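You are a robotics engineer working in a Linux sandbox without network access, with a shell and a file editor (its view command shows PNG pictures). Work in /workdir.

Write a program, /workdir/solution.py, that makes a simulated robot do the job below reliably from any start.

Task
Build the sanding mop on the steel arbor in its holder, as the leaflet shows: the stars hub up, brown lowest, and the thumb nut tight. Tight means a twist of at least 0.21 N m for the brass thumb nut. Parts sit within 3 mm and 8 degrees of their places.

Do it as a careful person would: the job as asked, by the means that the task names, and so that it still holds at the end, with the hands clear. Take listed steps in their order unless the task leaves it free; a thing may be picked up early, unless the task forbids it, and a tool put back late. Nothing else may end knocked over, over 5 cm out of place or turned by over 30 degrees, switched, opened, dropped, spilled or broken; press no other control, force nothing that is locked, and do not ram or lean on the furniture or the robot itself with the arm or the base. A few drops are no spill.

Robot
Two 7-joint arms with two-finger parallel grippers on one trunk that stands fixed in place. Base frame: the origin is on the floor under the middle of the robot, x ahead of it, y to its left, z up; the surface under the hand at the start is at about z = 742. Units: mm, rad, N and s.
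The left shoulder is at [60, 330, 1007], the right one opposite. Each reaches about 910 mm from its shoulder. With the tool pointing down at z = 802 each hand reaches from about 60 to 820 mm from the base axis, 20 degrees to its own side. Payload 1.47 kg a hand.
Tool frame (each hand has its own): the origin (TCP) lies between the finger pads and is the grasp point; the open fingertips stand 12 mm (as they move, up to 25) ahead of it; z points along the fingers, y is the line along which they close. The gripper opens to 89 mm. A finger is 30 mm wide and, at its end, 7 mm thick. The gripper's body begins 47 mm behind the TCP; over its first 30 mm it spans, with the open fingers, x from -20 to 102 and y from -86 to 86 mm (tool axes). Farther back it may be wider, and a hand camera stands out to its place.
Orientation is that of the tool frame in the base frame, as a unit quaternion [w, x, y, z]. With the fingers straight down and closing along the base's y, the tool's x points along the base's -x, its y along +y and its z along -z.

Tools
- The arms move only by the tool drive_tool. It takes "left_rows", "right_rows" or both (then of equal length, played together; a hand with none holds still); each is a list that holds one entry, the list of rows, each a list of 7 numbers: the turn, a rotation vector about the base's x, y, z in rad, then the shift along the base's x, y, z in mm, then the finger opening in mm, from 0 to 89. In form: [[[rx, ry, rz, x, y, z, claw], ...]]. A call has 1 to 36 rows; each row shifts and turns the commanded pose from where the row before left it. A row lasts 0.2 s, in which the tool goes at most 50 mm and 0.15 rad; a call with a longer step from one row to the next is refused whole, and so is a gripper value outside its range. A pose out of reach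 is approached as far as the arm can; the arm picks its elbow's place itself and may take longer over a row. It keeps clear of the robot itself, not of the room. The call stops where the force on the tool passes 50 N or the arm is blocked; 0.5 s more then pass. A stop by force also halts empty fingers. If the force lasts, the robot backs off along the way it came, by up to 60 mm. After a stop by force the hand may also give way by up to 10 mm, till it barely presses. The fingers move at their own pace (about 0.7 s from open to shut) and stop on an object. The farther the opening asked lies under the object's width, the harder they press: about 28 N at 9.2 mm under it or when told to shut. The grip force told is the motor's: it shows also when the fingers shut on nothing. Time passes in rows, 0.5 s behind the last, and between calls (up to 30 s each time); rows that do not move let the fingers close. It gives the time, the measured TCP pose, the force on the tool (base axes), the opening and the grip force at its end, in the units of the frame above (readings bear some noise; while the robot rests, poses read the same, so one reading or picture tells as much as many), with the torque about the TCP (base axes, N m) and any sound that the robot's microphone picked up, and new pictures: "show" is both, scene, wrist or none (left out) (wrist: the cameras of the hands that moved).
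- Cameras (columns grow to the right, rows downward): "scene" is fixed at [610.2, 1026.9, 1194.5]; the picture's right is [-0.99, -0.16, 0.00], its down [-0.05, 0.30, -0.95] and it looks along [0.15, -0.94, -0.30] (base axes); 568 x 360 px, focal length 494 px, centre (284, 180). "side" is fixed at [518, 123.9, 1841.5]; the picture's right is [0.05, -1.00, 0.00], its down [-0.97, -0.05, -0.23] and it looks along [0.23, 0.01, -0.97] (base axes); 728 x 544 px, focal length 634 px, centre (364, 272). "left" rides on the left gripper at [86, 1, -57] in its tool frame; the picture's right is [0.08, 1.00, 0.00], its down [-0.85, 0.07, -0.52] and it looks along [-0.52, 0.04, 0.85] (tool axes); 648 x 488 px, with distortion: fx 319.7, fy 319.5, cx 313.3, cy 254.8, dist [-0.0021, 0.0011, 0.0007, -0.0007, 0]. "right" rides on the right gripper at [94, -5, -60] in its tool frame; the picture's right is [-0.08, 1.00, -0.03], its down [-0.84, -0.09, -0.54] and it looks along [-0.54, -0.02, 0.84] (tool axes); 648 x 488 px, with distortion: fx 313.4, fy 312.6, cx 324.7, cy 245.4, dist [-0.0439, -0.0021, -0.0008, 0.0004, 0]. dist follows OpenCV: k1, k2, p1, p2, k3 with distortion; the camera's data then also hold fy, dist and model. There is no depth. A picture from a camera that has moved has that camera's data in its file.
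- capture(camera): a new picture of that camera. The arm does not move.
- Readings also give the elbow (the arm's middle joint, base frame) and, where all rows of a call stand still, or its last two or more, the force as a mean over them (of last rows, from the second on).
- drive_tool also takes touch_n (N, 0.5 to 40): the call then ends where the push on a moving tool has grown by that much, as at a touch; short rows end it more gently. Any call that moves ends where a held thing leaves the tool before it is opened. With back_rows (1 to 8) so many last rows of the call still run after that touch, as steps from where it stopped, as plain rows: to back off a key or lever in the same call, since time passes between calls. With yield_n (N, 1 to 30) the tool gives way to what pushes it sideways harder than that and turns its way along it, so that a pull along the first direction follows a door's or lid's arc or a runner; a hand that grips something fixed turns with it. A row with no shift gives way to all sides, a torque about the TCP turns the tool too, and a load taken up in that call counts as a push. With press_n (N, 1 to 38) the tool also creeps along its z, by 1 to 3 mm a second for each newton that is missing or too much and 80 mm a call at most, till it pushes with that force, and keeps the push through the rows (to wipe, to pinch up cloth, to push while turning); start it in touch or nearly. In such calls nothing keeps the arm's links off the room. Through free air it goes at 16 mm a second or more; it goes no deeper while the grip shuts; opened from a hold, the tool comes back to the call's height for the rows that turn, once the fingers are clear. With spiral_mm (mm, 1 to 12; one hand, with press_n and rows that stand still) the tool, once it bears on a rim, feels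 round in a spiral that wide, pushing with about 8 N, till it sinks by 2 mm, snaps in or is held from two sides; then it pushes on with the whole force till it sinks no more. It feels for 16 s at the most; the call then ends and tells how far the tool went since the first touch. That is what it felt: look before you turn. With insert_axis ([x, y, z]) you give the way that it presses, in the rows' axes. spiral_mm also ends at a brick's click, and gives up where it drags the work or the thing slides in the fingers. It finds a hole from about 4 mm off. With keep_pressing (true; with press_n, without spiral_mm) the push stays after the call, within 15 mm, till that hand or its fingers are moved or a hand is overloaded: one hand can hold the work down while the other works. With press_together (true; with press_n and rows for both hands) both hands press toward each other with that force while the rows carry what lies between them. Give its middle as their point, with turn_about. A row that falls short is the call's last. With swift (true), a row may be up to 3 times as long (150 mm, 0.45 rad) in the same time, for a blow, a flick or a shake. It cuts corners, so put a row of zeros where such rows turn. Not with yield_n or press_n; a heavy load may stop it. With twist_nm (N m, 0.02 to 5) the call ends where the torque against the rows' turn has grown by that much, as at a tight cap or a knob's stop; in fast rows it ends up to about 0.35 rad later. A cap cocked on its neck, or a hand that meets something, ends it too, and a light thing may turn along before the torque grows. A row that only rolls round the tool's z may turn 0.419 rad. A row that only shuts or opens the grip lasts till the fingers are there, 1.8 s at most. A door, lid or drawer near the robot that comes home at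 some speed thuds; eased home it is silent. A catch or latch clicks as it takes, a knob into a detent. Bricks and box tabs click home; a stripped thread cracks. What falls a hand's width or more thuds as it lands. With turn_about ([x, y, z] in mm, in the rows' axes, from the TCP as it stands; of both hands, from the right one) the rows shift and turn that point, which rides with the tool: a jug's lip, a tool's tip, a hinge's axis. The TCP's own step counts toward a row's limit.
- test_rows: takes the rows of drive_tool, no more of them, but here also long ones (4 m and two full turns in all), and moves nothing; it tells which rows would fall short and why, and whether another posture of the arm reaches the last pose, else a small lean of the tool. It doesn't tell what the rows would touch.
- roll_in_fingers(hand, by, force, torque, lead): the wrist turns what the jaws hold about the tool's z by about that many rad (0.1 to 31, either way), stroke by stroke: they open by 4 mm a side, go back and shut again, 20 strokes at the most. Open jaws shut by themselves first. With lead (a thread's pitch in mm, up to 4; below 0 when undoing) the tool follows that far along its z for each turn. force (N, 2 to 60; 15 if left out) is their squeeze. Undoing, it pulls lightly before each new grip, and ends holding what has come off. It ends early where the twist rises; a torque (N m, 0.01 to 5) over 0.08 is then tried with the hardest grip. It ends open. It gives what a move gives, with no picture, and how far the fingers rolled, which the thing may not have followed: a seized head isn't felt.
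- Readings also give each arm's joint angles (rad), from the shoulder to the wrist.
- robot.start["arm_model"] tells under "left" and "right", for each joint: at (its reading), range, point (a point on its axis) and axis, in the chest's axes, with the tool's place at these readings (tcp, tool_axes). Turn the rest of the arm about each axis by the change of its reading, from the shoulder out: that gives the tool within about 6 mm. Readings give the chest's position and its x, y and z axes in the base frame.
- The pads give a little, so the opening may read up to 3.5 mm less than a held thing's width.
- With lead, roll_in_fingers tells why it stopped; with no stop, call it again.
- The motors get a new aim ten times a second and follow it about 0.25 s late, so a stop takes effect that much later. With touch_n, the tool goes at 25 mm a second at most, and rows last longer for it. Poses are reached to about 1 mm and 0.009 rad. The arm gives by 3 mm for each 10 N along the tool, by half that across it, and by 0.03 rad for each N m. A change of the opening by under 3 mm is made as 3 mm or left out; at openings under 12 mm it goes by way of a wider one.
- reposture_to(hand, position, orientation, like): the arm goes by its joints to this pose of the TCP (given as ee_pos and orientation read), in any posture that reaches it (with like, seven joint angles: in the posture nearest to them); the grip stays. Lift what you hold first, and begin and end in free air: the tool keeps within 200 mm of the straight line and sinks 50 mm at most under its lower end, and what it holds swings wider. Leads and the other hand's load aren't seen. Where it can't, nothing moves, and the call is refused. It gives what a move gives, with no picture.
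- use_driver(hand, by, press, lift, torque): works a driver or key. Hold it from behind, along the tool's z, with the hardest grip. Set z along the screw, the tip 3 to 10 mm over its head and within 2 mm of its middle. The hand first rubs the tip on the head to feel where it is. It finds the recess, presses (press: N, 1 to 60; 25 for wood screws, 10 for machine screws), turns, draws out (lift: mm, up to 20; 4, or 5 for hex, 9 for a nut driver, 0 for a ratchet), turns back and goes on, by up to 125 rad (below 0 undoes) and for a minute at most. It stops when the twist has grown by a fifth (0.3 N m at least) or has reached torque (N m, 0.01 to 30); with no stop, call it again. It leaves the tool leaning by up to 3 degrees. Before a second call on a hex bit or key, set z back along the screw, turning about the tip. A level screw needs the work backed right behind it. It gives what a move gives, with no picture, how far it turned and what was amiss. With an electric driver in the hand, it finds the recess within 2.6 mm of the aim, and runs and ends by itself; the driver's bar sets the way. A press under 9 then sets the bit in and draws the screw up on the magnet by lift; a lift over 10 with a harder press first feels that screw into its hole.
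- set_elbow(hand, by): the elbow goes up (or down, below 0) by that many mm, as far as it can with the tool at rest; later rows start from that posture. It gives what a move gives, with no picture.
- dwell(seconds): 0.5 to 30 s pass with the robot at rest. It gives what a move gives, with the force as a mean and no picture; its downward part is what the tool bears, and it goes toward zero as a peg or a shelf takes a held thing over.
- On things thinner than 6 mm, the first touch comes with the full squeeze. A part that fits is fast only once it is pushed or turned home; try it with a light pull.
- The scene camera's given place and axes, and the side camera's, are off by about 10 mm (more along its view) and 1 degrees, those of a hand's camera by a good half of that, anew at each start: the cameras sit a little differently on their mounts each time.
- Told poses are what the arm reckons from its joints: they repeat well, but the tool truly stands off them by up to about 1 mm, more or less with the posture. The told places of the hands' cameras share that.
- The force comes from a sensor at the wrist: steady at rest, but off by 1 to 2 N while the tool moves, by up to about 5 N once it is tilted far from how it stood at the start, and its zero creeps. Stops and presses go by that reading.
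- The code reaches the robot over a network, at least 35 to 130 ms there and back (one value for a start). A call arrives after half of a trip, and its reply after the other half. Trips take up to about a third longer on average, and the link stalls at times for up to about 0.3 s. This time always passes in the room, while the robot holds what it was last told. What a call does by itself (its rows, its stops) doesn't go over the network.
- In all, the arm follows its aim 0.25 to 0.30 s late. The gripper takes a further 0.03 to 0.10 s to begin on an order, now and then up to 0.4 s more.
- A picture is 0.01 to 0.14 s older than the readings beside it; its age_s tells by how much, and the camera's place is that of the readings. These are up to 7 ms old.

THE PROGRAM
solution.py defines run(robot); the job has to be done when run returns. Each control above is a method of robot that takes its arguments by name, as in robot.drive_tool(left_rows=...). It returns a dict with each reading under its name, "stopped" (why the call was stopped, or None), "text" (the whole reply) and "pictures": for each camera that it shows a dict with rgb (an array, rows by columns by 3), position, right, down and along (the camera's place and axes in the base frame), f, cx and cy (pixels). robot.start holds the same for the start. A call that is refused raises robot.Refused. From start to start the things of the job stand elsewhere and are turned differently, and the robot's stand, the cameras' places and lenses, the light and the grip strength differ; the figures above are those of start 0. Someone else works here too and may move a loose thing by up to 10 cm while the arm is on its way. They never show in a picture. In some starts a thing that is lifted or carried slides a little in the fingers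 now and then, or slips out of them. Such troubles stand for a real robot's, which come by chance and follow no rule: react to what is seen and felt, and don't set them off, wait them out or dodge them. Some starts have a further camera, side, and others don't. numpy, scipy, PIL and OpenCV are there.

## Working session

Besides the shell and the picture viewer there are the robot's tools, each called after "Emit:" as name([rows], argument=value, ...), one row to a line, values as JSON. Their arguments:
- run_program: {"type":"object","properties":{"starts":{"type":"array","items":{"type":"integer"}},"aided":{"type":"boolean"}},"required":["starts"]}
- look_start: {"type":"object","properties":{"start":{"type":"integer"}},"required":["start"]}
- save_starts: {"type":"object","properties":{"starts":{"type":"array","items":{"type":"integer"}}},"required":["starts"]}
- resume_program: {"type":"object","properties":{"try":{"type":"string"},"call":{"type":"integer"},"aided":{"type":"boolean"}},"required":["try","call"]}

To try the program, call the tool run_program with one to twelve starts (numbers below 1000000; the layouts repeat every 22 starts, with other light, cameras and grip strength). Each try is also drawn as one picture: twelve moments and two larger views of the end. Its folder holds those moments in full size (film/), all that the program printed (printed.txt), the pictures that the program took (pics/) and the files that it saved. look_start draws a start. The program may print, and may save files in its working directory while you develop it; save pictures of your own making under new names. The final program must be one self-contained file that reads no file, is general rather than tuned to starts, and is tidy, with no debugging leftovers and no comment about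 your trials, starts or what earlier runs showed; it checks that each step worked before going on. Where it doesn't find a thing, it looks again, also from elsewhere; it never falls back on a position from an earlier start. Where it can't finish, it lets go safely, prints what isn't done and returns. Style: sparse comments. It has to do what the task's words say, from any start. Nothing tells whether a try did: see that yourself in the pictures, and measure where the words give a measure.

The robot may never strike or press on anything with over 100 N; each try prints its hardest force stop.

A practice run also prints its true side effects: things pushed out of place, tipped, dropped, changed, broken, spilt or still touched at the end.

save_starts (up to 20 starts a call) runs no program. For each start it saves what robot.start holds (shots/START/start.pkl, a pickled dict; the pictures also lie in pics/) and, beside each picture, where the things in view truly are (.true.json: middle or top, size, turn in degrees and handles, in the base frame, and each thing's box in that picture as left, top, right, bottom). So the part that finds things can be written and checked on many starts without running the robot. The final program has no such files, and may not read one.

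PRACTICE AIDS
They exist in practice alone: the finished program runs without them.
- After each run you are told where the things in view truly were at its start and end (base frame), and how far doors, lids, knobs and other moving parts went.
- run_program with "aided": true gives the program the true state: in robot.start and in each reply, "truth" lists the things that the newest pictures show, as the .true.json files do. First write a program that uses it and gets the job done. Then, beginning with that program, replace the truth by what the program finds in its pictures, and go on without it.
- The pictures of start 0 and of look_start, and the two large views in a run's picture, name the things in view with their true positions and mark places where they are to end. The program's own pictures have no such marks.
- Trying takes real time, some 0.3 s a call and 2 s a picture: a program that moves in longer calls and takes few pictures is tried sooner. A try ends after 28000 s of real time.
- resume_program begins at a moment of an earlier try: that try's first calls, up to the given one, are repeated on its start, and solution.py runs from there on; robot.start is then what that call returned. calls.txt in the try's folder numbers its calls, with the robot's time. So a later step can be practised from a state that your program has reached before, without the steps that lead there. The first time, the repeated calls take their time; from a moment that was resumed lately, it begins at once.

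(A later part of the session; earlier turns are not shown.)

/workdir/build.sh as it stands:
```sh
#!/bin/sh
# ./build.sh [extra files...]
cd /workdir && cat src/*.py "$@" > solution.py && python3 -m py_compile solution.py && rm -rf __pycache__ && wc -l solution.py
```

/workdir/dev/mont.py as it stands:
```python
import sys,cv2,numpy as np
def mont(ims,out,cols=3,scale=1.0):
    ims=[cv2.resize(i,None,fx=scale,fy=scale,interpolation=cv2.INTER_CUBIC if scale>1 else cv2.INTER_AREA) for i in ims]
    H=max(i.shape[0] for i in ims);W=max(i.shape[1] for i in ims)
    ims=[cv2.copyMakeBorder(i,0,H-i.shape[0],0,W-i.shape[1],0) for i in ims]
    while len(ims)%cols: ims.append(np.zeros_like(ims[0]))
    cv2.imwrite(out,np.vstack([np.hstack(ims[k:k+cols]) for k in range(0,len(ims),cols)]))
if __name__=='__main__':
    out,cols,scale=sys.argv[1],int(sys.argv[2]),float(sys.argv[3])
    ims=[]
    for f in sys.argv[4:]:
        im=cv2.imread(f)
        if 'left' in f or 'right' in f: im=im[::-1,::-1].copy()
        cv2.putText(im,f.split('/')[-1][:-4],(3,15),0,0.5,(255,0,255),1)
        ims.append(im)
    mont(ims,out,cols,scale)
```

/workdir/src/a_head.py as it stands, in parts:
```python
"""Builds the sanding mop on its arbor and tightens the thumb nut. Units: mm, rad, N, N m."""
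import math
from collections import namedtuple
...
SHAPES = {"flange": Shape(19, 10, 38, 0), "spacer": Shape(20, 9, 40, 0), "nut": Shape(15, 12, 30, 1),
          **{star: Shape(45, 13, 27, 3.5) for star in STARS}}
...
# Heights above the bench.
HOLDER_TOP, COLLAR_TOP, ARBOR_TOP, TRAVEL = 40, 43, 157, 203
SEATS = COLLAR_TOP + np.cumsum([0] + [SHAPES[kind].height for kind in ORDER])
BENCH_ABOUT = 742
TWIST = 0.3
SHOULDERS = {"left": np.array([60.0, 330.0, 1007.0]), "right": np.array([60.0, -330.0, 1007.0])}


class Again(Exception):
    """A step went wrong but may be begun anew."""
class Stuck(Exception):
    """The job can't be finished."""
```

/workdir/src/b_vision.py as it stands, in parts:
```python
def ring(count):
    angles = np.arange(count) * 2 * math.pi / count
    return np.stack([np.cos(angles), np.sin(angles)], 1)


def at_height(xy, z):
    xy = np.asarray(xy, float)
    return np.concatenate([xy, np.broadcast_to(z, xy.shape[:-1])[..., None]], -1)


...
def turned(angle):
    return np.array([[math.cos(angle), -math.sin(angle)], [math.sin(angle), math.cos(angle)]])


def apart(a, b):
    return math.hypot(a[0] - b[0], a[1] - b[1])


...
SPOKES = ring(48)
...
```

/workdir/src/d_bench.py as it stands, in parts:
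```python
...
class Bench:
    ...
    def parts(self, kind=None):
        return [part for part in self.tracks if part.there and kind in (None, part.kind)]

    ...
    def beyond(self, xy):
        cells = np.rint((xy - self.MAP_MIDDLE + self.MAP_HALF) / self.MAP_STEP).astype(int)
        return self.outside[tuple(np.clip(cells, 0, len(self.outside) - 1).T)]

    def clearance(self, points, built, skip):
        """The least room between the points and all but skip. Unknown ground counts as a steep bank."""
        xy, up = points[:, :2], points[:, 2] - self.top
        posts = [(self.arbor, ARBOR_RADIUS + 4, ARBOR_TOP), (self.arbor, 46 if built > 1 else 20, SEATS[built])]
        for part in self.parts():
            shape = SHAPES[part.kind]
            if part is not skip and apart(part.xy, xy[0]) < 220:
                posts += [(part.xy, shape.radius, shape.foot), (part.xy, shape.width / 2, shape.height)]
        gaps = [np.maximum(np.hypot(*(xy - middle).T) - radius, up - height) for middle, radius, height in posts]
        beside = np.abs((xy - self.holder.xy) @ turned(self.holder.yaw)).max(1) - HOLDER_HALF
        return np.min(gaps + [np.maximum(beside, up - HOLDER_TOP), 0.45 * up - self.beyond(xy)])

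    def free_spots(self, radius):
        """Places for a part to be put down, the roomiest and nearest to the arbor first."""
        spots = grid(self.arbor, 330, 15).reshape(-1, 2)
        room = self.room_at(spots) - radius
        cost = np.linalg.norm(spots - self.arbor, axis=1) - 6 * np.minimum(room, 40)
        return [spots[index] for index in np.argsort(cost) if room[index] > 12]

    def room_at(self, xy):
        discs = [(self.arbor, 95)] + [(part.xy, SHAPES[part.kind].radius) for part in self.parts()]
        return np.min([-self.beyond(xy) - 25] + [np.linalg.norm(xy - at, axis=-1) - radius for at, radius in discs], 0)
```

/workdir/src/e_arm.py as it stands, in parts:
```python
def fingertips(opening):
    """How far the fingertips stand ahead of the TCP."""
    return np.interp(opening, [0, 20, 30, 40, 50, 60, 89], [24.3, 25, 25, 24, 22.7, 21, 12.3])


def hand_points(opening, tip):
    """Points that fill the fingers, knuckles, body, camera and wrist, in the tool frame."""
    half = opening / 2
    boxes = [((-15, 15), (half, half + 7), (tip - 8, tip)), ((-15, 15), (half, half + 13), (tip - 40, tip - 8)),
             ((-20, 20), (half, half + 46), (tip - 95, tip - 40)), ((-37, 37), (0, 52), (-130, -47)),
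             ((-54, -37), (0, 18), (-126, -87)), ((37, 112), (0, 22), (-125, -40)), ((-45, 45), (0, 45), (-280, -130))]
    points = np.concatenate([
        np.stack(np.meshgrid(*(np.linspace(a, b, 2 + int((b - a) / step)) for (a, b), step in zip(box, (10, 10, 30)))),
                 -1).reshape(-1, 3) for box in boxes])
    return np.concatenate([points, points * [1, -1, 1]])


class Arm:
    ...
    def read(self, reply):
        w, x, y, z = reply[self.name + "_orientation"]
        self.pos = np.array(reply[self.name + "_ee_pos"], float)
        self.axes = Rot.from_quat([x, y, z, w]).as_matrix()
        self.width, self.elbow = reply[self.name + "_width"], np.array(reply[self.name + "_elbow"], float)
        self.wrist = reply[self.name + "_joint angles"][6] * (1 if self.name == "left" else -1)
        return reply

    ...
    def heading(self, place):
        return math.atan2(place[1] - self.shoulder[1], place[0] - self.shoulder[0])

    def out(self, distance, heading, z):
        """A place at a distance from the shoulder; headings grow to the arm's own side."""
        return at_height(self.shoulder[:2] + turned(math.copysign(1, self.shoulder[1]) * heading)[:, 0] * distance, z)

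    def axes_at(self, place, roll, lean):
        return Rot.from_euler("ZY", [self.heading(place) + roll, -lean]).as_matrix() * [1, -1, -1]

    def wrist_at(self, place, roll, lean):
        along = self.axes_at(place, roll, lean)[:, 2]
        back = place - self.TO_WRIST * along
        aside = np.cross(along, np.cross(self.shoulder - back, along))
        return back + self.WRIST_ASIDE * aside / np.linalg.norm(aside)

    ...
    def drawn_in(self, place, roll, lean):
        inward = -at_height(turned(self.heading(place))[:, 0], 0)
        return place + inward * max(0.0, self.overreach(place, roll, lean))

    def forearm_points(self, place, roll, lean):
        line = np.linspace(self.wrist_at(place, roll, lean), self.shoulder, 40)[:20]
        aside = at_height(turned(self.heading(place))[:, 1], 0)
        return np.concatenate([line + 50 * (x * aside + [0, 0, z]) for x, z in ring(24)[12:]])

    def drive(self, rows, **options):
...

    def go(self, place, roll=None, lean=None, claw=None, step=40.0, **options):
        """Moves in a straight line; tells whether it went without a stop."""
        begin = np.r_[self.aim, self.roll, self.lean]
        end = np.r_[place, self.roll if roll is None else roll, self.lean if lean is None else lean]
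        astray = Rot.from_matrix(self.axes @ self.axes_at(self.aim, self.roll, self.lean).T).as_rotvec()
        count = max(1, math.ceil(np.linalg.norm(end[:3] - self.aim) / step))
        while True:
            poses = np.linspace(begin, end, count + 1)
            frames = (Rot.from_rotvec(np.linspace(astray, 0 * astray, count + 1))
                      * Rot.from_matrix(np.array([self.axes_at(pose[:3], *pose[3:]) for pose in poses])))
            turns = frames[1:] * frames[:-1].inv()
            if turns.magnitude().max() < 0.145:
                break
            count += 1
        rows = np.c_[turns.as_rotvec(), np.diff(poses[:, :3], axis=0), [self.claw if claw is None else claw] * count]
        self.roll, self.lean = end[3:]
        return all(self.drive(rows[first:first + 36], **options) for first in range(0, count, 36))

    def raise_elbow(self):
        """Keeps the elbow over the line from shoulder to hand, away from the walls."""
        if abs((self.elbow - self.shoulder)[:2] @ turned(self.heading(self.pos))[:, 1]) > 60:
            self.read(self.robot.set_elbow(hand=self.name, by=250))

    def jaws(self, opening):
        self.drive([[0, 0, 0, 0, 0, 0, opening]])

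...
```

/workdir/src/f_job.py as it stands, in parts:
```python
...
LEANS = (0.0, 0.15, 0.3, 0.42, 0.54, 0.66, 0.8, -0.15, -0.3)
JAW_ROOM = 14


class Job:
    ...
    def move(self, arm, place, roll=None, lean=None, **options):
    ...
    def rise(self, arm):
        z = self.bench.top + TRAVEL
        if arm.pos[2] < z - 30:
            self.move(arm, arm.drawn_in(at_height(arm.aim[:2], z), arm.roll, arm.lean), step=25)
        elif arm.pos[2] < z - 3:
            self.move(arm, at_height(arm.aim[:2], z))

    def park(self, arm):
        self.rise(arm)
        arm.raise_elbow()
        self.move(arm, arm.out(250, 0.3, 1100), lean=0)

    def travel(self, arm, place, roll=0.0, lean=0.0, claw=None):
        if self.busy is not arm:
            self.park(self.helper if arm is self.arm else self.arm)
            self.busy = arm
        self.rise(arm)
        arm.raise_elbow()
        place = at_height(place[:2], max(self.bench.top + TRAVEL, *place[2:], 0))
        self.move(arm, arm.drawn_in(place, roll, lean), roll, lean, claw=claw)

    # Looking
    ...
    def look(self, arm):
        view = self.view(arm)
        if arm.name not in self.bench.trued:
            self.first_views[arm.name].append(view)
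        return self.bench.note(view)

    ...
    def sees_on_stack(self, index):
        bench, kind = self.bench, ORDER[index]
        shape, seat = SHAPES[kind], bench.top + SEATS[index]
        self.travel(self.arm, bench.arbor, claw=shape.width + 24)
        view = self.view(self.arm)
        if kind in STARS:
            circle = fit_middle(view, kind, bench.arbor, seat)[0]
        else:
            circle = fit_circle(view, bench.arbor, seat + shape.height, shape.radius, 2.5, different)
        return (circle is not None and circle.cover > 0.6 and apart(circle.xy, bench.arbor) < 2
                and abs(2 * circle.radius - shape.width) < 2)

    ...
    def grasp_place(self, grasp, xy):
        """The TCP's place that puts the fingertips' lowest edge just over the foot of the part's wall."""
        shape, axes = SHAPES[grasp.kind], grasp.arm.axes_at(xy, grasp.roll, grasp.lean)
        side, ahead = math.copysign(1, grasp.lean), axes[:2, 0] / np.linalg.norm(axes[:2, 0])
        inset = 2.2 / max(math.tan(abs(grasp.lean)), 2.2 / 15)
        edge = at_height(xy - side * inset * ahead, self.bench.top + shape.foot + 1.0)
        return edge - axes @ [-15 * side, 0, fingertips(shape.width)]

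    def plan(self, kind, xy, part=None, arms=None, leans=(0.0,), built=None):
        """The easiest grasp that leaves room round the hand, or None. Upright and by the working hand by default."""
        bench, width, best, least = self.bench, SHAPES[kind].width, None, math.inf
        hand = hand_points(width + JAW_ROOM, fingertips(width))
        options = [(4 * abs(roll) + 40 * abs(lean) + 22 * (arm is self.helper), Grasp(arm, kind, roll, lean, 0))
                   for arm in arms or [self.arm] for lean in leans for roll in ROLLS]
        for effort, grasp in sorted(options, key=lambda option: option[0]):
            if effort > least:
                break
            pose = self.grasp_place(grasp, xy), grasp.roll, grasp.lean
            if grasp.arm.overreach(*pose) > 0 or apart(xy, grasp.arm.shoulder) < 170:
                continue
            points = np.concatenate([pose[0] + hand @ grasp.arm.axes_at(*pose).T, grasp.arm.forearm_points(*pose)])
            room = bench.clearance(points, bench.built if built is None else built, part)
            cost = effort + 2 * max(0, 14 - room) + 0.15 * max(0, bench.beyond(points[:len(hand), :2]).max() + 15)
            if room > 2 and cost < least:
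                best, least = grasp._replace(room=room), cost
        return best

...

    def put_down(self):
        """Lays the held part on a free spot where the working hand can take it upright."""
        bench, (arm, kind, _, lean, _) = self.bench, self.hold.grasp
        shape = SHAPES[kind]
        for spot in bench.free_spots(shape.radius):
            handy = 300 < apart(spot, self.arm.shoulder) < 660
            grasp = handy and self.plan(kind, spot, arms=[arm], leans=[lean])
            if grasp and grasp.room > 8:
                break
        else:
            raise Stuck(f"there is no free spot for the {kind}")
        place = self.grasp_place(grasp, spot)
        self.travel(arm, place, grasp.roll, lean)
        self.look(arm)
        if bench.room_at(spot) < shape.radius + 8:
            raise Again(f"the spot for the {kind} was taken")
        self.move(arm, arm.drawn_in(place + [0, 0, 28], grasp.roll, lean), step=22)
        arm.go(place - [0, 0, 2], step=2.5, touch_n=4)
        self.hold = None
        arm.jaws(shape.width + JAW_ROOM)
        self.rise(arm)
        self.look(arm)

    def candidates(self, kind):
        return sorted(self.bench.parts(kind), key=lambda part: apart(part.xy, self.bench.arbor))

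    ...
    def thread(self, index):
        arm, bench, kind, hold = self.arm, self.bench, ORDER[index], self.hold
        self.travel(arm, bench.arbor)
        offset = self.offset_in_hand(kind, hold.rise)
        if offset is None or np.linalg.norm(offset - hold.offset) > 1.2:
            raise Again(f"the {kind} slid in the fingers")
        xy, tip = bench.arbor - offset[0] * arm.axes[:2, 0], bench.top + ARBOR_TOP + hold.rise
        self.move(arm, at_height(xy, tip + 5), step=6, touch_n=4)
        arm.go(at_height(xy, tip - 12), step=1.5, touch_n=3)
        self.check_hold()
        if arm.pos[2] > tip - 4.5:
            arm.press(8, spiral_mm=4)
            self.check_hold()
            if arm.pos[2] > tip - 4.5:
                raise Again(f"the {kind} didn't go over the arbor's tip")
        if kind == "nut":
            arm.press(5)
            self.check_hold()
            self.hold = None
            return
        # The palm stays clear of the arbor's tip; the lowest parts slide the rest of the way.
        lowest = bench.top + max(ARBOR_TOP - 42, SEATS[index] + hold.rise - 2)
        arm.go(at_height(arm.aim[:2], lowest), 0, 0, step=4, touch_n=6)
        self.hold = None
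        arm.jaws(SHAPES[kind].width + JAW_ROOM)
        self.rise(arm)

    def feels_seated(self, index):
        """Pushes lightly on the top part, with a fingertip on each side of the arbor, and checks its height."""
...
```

```bash
cd /workdir && grep -v -e '  T ' -e capture -e '= note' -e true_cam runs/009_start1/log.txt | sed 's/F \[[^]]*\] w//' | cut -c1-170 | head -62; grep -e '!!' -e 'G(' -e 'tilt [1-9]' runs/009_start11/log.txt; grep -o 'el -\?[0-9]*' runs/009_start11/log.txt | cut -c4- | tr '\n' ' '
```

```text
> survey (wall 0)
 > look_down left 470 -0.20 (wall 0)
  #1 r 3.4 d [ -85.1 -327.1    8.8] c 89  -> [299.8, -403.1, 1100.4]  88.8 0.0 j7 -2.1 el -115 
  #2 l 4.9 d [0 0 0] c 0 {'hand': 'left', 'by': 250} -> [453.6, 284.5, 1092.2]  88.8 0.1 j7 -2.8 el 68 
  #3 l 9.8 d [ 67.3 -47.9  38.1] c 89  -> [520.4, 236.1, 1129.4]  88.8 0.0 j7 0.1 el 19 
 > look_down left 470 0.27 (wall 6)
  #5 l 12.4 d [ -7.3 218.1   0.2] c 89  -> [512.5, 456.0, 1129.8]  88.8 0.2 j7 0.2 el 48 
 > look_down left 470 -0.53 (wall 8)
  #7 l 16.4 d [ -47.8 -363.5    0.1] c 89  -> [465.6, 92.6, 1130.1]  88.8 0.1 j7 0.0 el 1 
= survey -> [680.16 252.38] 
> measure_arbor (wall 11)
 #9 l 22.0 d [ 214.9  160.3 -181.6] c 89  -> [678.9, 251.3, 948.1]  88.8 0.1 j7 2.0 el -1 
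 #11 l 28.5 d [0.5 0.4 0.1] c 89  -> [678.8, 251.7, 948.6]  88.8 0.2 j7 -1.8 el 56 
 #13 l 32.2 d [ 0.5  0.3 -0.1] c 89  -> [678.8, 251.8, 948.3]  88.8 0.1 j7 0.1 el 22 
PARTS <red star [509.94 264.58] n6> <orange star [757.6  354.48] n6> <brown star [813.2  579.47] n3> <yellow star [611.38 564.68] n3> <flange [711.63 120.71] n6> <spacer 
> make_room (wall 23)
> fit 0 (wall 23)
 > take flange (wall 23)
  > pick <flange [711.63 120.71] n6> G(left r-0.50 l0.00 room14.6) (wall 23)
   #15 l 36.4 d [  27.7 -130.    -1.2] c 52  -> [706.3, 122.9, 947.6]  52.1 0.0 j7 -0.4 el 24 
   #17 l 38.8 d [   4.7   -1.9 -133.2] c 52  -> [711.8, 119.5, 814.6]  52.1 0.0 j7 -0.4 el 35 
   #19 l 41.4 d [  0.1   0.4 -44.7] c 52 {'touch_n': 5} -> [711.5, 119.6, 768.4]  52.1 0.0 j7 -0.4 el 36 
   #20 l 43.2 d [0. 0. 0.] c 28  -> [711.9, 119.7, 769.3]  37.0 22.6 j7 -0.4 el 36 
   = offset_in_hand flange 24.82 -> [ 0.03 -0.07] 
   #22 l 45.6 d [ -4.7   1.5 178.3] c 28  -> [706.3, 121.8, 947.7]  37.0 22.5 j7 -0.4 el 24 
 > thread 0 (wall 32)
  #23 l 48.0 d [-28.8 130.5  -0.1] c 28  -> [678.0, 252.2, 946.6]  37.0 22.1 j7 0.1 el 22 
  = offset_in_hand flange 24.82 -> [-0.24 -0.  ] 
  #25 l 49.3 d [  0.2  -0.1 -15.8] c 28 {'touch_n': 4} -> [678.0, 251.6, 930.9]  37.0 22.9 j7 0.1 el 25 
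  #26 l 52.4 d [  0.1   0.2 -16.8] c 28 {'touch_n': 3} -> [678.3, 251.8, 914.4]  37.0 22.1 j7 0.1 el 27 
  #27 l 56.0 d [  0.    0.  -54.9] c 28 {'touch_n': 6} -> [678.4, 251.9, 859.7]  37.0 22.5 j7 0.1 el 29 
  #28 l 56.9 d [0. 0. 0.] c 52  -> [678.5, 251.9, 859.8]  52.1 0.1 j7 0.1 el 29 
  #29 l 58.5 d [ 0.   0.  87.8] c 52  -> [678.7, 251.5, 948.0]  52.1 0.1 j7 0.1 el 24 
 > sees_on_stack 0 (wall 43)
  #30 l 59.8 d [-0.6  0.4 -0.2] c 62  -> [677.9, 252.3, 947.7]  62.0 0.1 j7 0.1 el 24 
 = sees_on_stack -> True 
> fit 1 (wall 45)
 > take brown star (wall 45)
  > pick <brown star [813.36 579.54] n3> G(left r0.00 l0.42 room62.7) (wall 45)
   #32 l 62.4 d [129.8 325.5  -0.1] c 41  -> [806.9, 578.4, 947.3]  41.2 0.0 j7 0.0 el 6 
   #34 l 64.8 d [   4.4    1.6 -132.9] c 41  -> [811.8, 579.4, 814.7]  41.2 0.2 j7 0.0 el 6 
   #36 l 67.3 d [  0.6  -0.4 -36.7] c 41 {'touch_n': 5} -> [812.2, 578.4, 777.6]  41.2 0.0 j7 0.0 el 6 
   #37 l 68.5 d [0. 0. 0.] c 17  -> [812.3, 578.5, 777.9]  26.7 25.4 j7 0.0 el 6 
   #38 l 70.6 d [ -4.4  -1.5 169.6] c 17  -> [808.0, 576.8, 947.8]  26.7 25.3 j7 0.0 el 8 
  > put_down (wall 52)
   #39 l 73.0 d [-250.8 -131.1   -0.2] c 17  -> [556.9, 445.7, 946.9]  26.7 24.8 j7 1.2 el -4 
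   #41 l 75.4 d [   0.1    0.1 -141.4] c 17  -> [557.5, 445.7, 805.4]  26.7 24.8 j7 1.5 el -18 
   #42 l 78.7 d [ -0.2   0.1 -29.8] c 17 {'touch_n': 4} -> [557.5, 445.8, 778.4]  26.7 24.9 j7 1.6 el -24 stopped in row 12 (left hand): the force on the tool changed by 
   #43 l 79.7 d [0. 0. 0.] c 41  -> [557.5, 445.8, 778.4]  40.9 0.2 j7 1.6 el -24 
   #44 l 82.5 d [  0.   0. 169.] c 41  -> [556.8, 446.2, 947.1]  40.9 0.0 j7 1.2 el -4 
  > pick <brown star [558.38 446.79] n1> G(left r0.00 l0.00 room32.5) (wall 62)
   #46 l 84.6 d [1.2 0.8 0.1] c 41  -> [558.0, 446.7, 947.3]  40.9 0.2 j7 -0.0 el -5 
   #48 l 87.0 d [  -0.     0.1 -133. ] c 41  -> [558.3, 447.1, 814.1]  41.2 0.0 j7 -0.0 el -11 
   #50 l 89.7 d [  0.1  -0.3 -40.3] c 41 {'touch_n': 5} -> [558.0, 447.5, 773.4]  40.9 0.0 j7 -0.1 el -13 
   #51 l 90.9 d [0. 0. 0.] c 17  -> [558.3, 447.6, 774.5]  26.1 23.4 j7 -0.1 el -13 
   = offset_in_hand brown star 30.04 -> [-0.08  0.1 ] 
   #53 l 92.9 d [  0.    0.  173.4] c 17  -> [557.1, 447.3, 947.2]  26.1 23.4 j7 -0.0 el -6 
 > thread 1 (wall 71)
  #54 l 94.9 d [ 120.1 -195.1    0.1] c 17  -> [677.7, 252.0, 947.0]  26.1 23.5 j7 0.0 el 3 
  = offset_in_hand brown star 30.04 -> None 
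  !! thread Again the brown star slid in the fingers
> fit 1 (wall 76)
  > pick <flange [655.31 165.16] n6> G(left r0.50 l0.00 room15.0) (wall 23)
    T metal flange [582.0, 46.0, 787.0] tilt 1 [781.0, 792.0]
    T steel arbor [582.0, 46.0, 820.0] tilt 1 [744.0, 896.0]
  > pick <brown star [ 658.29 -228.81] n2> G(left r0.00 l0.54 room44.9) (wall 43)
     T brown sanding star [658.0, -229.0, 913.0] tilt 1 [906.0, 920.0]
  > pick <brown star [415.68 -28.3 ] n1> G(left r0.00 l0.00 room46.7) (wall 62)
    T steel arbor [583.0, 46.0, 820.0] tilt 1 [743.0, 896.0]
 -203 -17 -9 -53 49 130 46 18 3 5 5 5 4 17 19 19 21 22  18 18 18 20 18 18 17 -14 -9 -17 -17 -23 24 50 62 62 25 40 40 42 45  45 38 38 -8 
```

```bash
cd /workdir && sed -n '/#51 /,/#66 /p' runs/009_start1/log.txt | grep -v -e true_cam | cut -c1-200; ls runs/009_start1/pics | grep png | tr '\n' ' '; python3 dev/mont.py /tmp/m.png 2 1 runs/009_start1/pics/05[25]_left.png
```

```text
   #51 l 90.9 d [0. 0. 0.] c 17  -> [558.3, 447.6, 774.5] F [0.6, 0.1, 2.1] w 26.1 23.4 j7 -0.1 el -13 
     T brown sanding star [559.0, 446.0, 753.0] tilt 0 [746.0, 759.0]
    #52 capture left
   = offset_in_hand brown star 30.04 -> [-0.08  0.1 ] 
   #53 l 92.9 d [  0.    0.  173.4] c 17  -> [557.1, 447.3, 947.2] F [0.1, 0.2, -0.4] w 26.1 23.4 j7 -0.0 el -6 
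     T brown sanding star [557.0, 446.0, 925.0] tilt 0 [919.0, 932.0]
 > thread 1 (wall 71)
  #54 l 94.9 d [ 120.1 -195.1    0.1] c 17  -> [677.7, 252.0, 947.0] F [0.1, -0.2, -0.6] w 26.1 23.5 j7 0.0 el 3 
    T brown sanding star [678.0, 250.0, 919.0] tilt 0 [913.0, 926.0]
   #55 capture left
  = offset_in_hand brown star 30.04 -> None 
  !! thread Again the brown star slid in the fingers
> fit 1 (wall 76)
 > take brown star (wall 76)
  > put_down (wall 76)
   #56 l 96.7 d [-119.9  195.1    0.2] c 17  -> [557.9, 446.4, 947.8] F [0.5, -0.2, -0.4] w 26.1 23.8 j7 -0.0 el -5 
     T brown sanding star [559.0, 445.0, 920.0] tilt 0 [913.0, 927.0]
   #57 capture left
     T brown sanding star [558.0, 445.0, 920.0] tilt 0 [913.0, 927.0]
   = note . -> {re[509, 264] ye[611, 566] fl[533, 107] nu[543, 352]} 
   #58 l 99.8 d [  -0.     0.3 -145.6] c 17  -> [558.1, 447.3, 801.6] F [0.1, -0.1, -0.4] w 26.1 23.9 j7 -0.0 el -11 
     T brown sanding star [559.0, 446.0, 774.0] tilt 0 [767.0, 780.0]
   #59 l 102.7 d [ -0.1  -0.1 -29.9] c 17 {'touch_n': 4} -> [558.8, 447.4, 780.8] F [0.2, 0.0, -0.2] w 26.1 23.8 j7 -0.0 el -13 stopped in row 11 (left hand): the force on the tool changed by as much 
   #60 l 103.7 d [0. 0. 0.] c 41  -> [558.5, 446.7, 780.8] F [0.3, 0.0, -0.2] w 41.2 0.1 j7 -0.0 el -12 
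     T brown sanding star [560.0, 446.0, 753.0] tilt 0 [746.0, 759.0]
   #61 l 105.7 d [  0.    0.  166.7] c 41  -> [558.2, 446.9, 947.0] F [0.3, 0.2, -0.7] w 41.2 0.1 j7 -0.0 el -5 
   #62 capture left
   = note . -> {re[509, 264] br[559, 447] ye[611, 564] fl[533, 106] nu[544, 352]} 
  > pick <brown star [558.94 447.19] n1> G(left r0.00 l0.00 room32.5) (wall 86)
   #63 l 106.8 d [0.4 0.2 0.2] c 41  -> [558.6, 447.5, 947.2] F [0.2, 0.1, -0.2] w 41.2 0.0 j7 -0.0 el -5 
   #64 capture left
   = note . -> {re[509, 264] br[559, 447] ye[611, 565] fl[533, 106] nu[543, 352]} 
   #65 l 109.2 d [   0.    -0.1 -132.9] c 41  -> [559.0, 447.0, 814.6] F [0.1, 0.0, 0.2] w 41.2 0.0 j7 -0.0 el -10 
   #66 capture left
000_left.png 000_right.png 000_scene.png 000_side.png 005_left.png 007_left.png 010_left.png 013_left.png 016_left.png 018_left.png 021_left.png 023_left.png 027_left.png 030_left.png 039_left.png 042_left.png 044_left.png 050_left.png 057_left.png 059_left.png 061_left.png 065_left.png 069_left.png 071_left.png 077_left.png 079_left.png 082_left.png 085_left.png 089_left.png 097_left.png [ WARN:0@0.008] global loadsave.cpp:275 findDecoder imread_('runs/009_start1/pics/05[25]_left.png'): can't open/read file: check file path/integrity
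Traceback (most recent call last):
  File "/workdir/dev/mont.py", line 13, in <module>
    if 'left' in f or 'right' in f: im=im[::-1,::-1].copy()
                                       ~~^^^^^^^^^^^
TypeError: 'NoneType' object is not subscriptable
```

```bash
cd /workdir && python3 - <<'EOF'
s=open('src/e_arm.py').read()
s=s.replace('''        if abs((self.elbow - self.shoulder)[:2] @ turned(self.heading(self.pos))[:, 1]) > 60:
            self.read(self.robot.set_elbow(hand=self.name, by=250))
''','''        for _ in range(2):
            if abs((self.elbow - self.shoulder)[:2] @ turned(self.heading(self.pos))[:, 1]) > 65:
                self.read(self.robot.set_elbow(hand=self.name, by=250))
''')
s=s.replace("step=40.0, **options):","step=40.0, aloft=False, **options):")
s=s.replace('''        return all(self.drive(rows[first:first + 36], **options) for first in range(0, count, 36))
''','''        for leg in np.array_split(rows, math.ceil(count / (16 if aloft else 36))):
            if aloft:
                self.raise_elbow()
            if not self.drive(leg, **options):
                return False
        return True
''')
s=s.replace('''def hand_points(opening, tip):
    """Points that fill the fingers, knuckles, body, camera and wrist, in the tool frame."""
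    half = opening / 2
''','''@functools.lru_cache
def hand_points(width):
    """Points that fill the fingers, knuckles, body, camera and wrist, in the tool frame, ready for a part so wide."""
    half, tip = (width + JAW_ROOM) / 2, fingertips(width)
''')
s=s.replace('''    def forearm_points(self, place, roll, lean):
        line = np.linspace(self.wrist_at(place, roll, lean), self.shoulder, 40)[:20]
        aside = at_height(turned(self.heading(place))[:, 1], 0)
        return np.concatenate([line + 50 * (x * aside + [0, 0, z]) for x, z in ring(24)[12:]])
''','''    def hand_at(self, width, place, roll, lean):
        return place + hand_points(width) @ self.axes_at(place, roll, lean).T

    def forearm_at(self, place, roll, lean):
        line = np.linspace(self.wrist_at(place, roll, lean), self.shoulder, 40)[:16]
        aside = at_height(turned(self.heading(place))[:, 1], 0)
        return np.concatenate([line + 50 * (x * aside + [0, 0, z]) for x, z in ring(24)[12:]])
''')
open('src/e_arm.py','w').write(s)
s=open('src/a_head.py').read()
s=s.replace("import math","import functools\nimport math").replace("TWIST = 0.3\n","TWIST = 0.3\nJAW_ROOM = 14\n").replace("HOLDER_TOP, COLLAR_TOP, ARBOR_TOP, TRAVEL = 40, 43, 157, 203","HOLDER_TOP, COLLAR_TOP, ARBOR_TOP, TRAVEL, SKIM = 40, 43, 157, 203, 28")
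open('src/a_head.py','w').write(s)
s=open('src/f_job.py').read()
s=s.replace("JAW_ROOM = 14\n","").replace("        arm.raise_elbow()\n","")
s=s.replace("self.move(arm, arm.out(250, 0.3, 1100), lean=0)","self.move(arm, arm.out(300, 0.25, 1100), lean=0, aloft=True)")
s=s.replace('''        place = at_height(place[:2], max(self.bench.top + TRAVEL, *place[2:], 0))
        self.move(arm, arm.drawn_in(place, roll, lean), roll, lean, claw=claw)
''','''        place = arm.drawn_in(at_height(place[:2], max([self.bench.top + TRAVEL, *place[2:]])), roll, lean)
        self.move(arm, place, roll, lean, claw=claw, aloft=not self.hold)
''')
s=s.replace('''            points = np.concatenate([pose[0] + hand @ grasp.arm.axes_at(*pose).T, grasp.arm.forearm_points(*pose)])
            room = bench.clearance(points, bench.built if built is None else built, part)
            cost = effort + 2 * max(0, 14 - room) + 0.15 * max(0, bench.beyond(points[:len(hand), :2]).max() + 15)
''','''            hand = grasp.arm.hand_at(width, *pose)
            room = bench.clearance(np.concatenate([hand, grasp.arm.forearm_at(*pose)]), built, part)
            cost = effort + 2 * max(0, 14 - room) + 0.15 * max(0, bench.beyond(hand[:, :2]).max() + 15)
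''').replace("        hand = hand_points(width + JAW_ROOM, fingertips(width))\n","")
s=s.replace('''step=6)
        self.rise(arm)

    def put_down''','''step=6)

    def put_down''')
a=s.index("    def put_down(self):"); b=s.index("    def candidates(")
s=s[:a]+'''    def can_skim(self, grasp, above):
        """Whether the held part can be carried there just over the other parts."""
        arm, shape = grasp.arm, SHAPES[grasp.kind]
        for x, y, roll in np.linspace([*arm.aim[:2], arm.roll], [*above[:2], grasp.roll], 20):
            pose = np.array([x, y, above[2]]), roll, grasp.lean
            load = at_height([x, y] + (shape.radius + 5) * SPOKES, self.bench.top + SKIM)
            if self.bench.clearance(np.concatenate([arm.hand_at(shape.width, *pose), arm.forearm_at(*pose), load])) < 6:
                return False
        return True

    def choose_spot(self):
        """A free spot where the working hand can take the part upright; if possible, one with a low way to it."""
        (arm, kind, _, lean, _), choices = self.hold.grasp, []
        for spot in self.bench.free_spots(SHAPES[kind].radius):
            if 300 < apart(spot, self.arm.shoulder) < 660 and all(apart(spot, other) > 40 for other, *_ in choices):
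                grasp = self.plan(kind, spot, arms=[arm], leans=[lean])
                if grasp and grasp.room > 8:
                    low = arm.pos[2] < self.bench.top + 80
                    if low and self.can_skim(grasp, self.grasp_place(grasp, spot) + [0, 0, SKIM]):
                        return spot, grasp, True
                    choices.append((spot, grasp, False))
                    if not low or len(choices) > 12:
                        break
        if not choices:
            raise Stuck(f"there is no free spot for the {kind}")
        return choices[0]

    def put_down(self):
        spot, grasp, low = self.choose_spot()
        arm, shape, place = grasp.arm, SHAPES[grasp.kind], self.grasp_place(grasp, spot)
        if low:
            self.move(arm, at_height(arm.aim[:2], place[2] + SKIM), step=10)
        else:
            self.travel(arm, place, grasp.roll, grasp.lean)
            self.look(arm)
            if self.bench.room_at(spot) < shape.radius + 8:
                raise Again(f"the spot for the {grasp.kind} was taken")
        self.move(arm, place + [0, 0, SKIM], grasp.roll, step=22)
        arm.go(place - [0, 0, 2], step=2.5, touch_n=4)
        self.hold = None
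        arm.jaws(shape.width + JAW_ROOM)
        self.rise(arm)
        self.look(arm)

'''+s[b:]
s=s.replace('''        self.travel(self.arm, bench.arbor, claw=shape.width + 24)
        view = self.view(self.arm)''','''        self.rise(self.arm)
        if apart(self.arm.pos, bench.arbor) > 5 or self.arm.width < shape.width + 20:
            self.travel(self.arm, bench.arbor, claw=shape.width + 24)
        view = self.view(self.arm)''')
s=s.replace('''        arm.jaws(SHAPES[kind].width + JAW_ROOM)
        self.rise(arm)

    def feels''','''        arm.jaws(SHAPES[kind].width + 24)

    def feels''')
open('src/f_job.py','w').write(s)
s=open('src/d_bench.py').read()
s=s.replace('''    def clearance(self, points, built, skip):
        """The least room between the points and all but skip. Unknown ground counts as a steep bank."""
        xy, up = points[:, :2], points[:, 2] - self.top
''','''    def clearance(self, points, built=None, skip=None):
        """The least room between the points and all but skip. Unknown ground counts as a steep bank."""
        xy, up, built = points[:, :2], points[:, 2] - self.top, self.built if built is None else built
''')
open('src/d_bench.py','w').write(s)
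EOF
./build.sh dev/trace.py
```

```text
1065 solution.py
```

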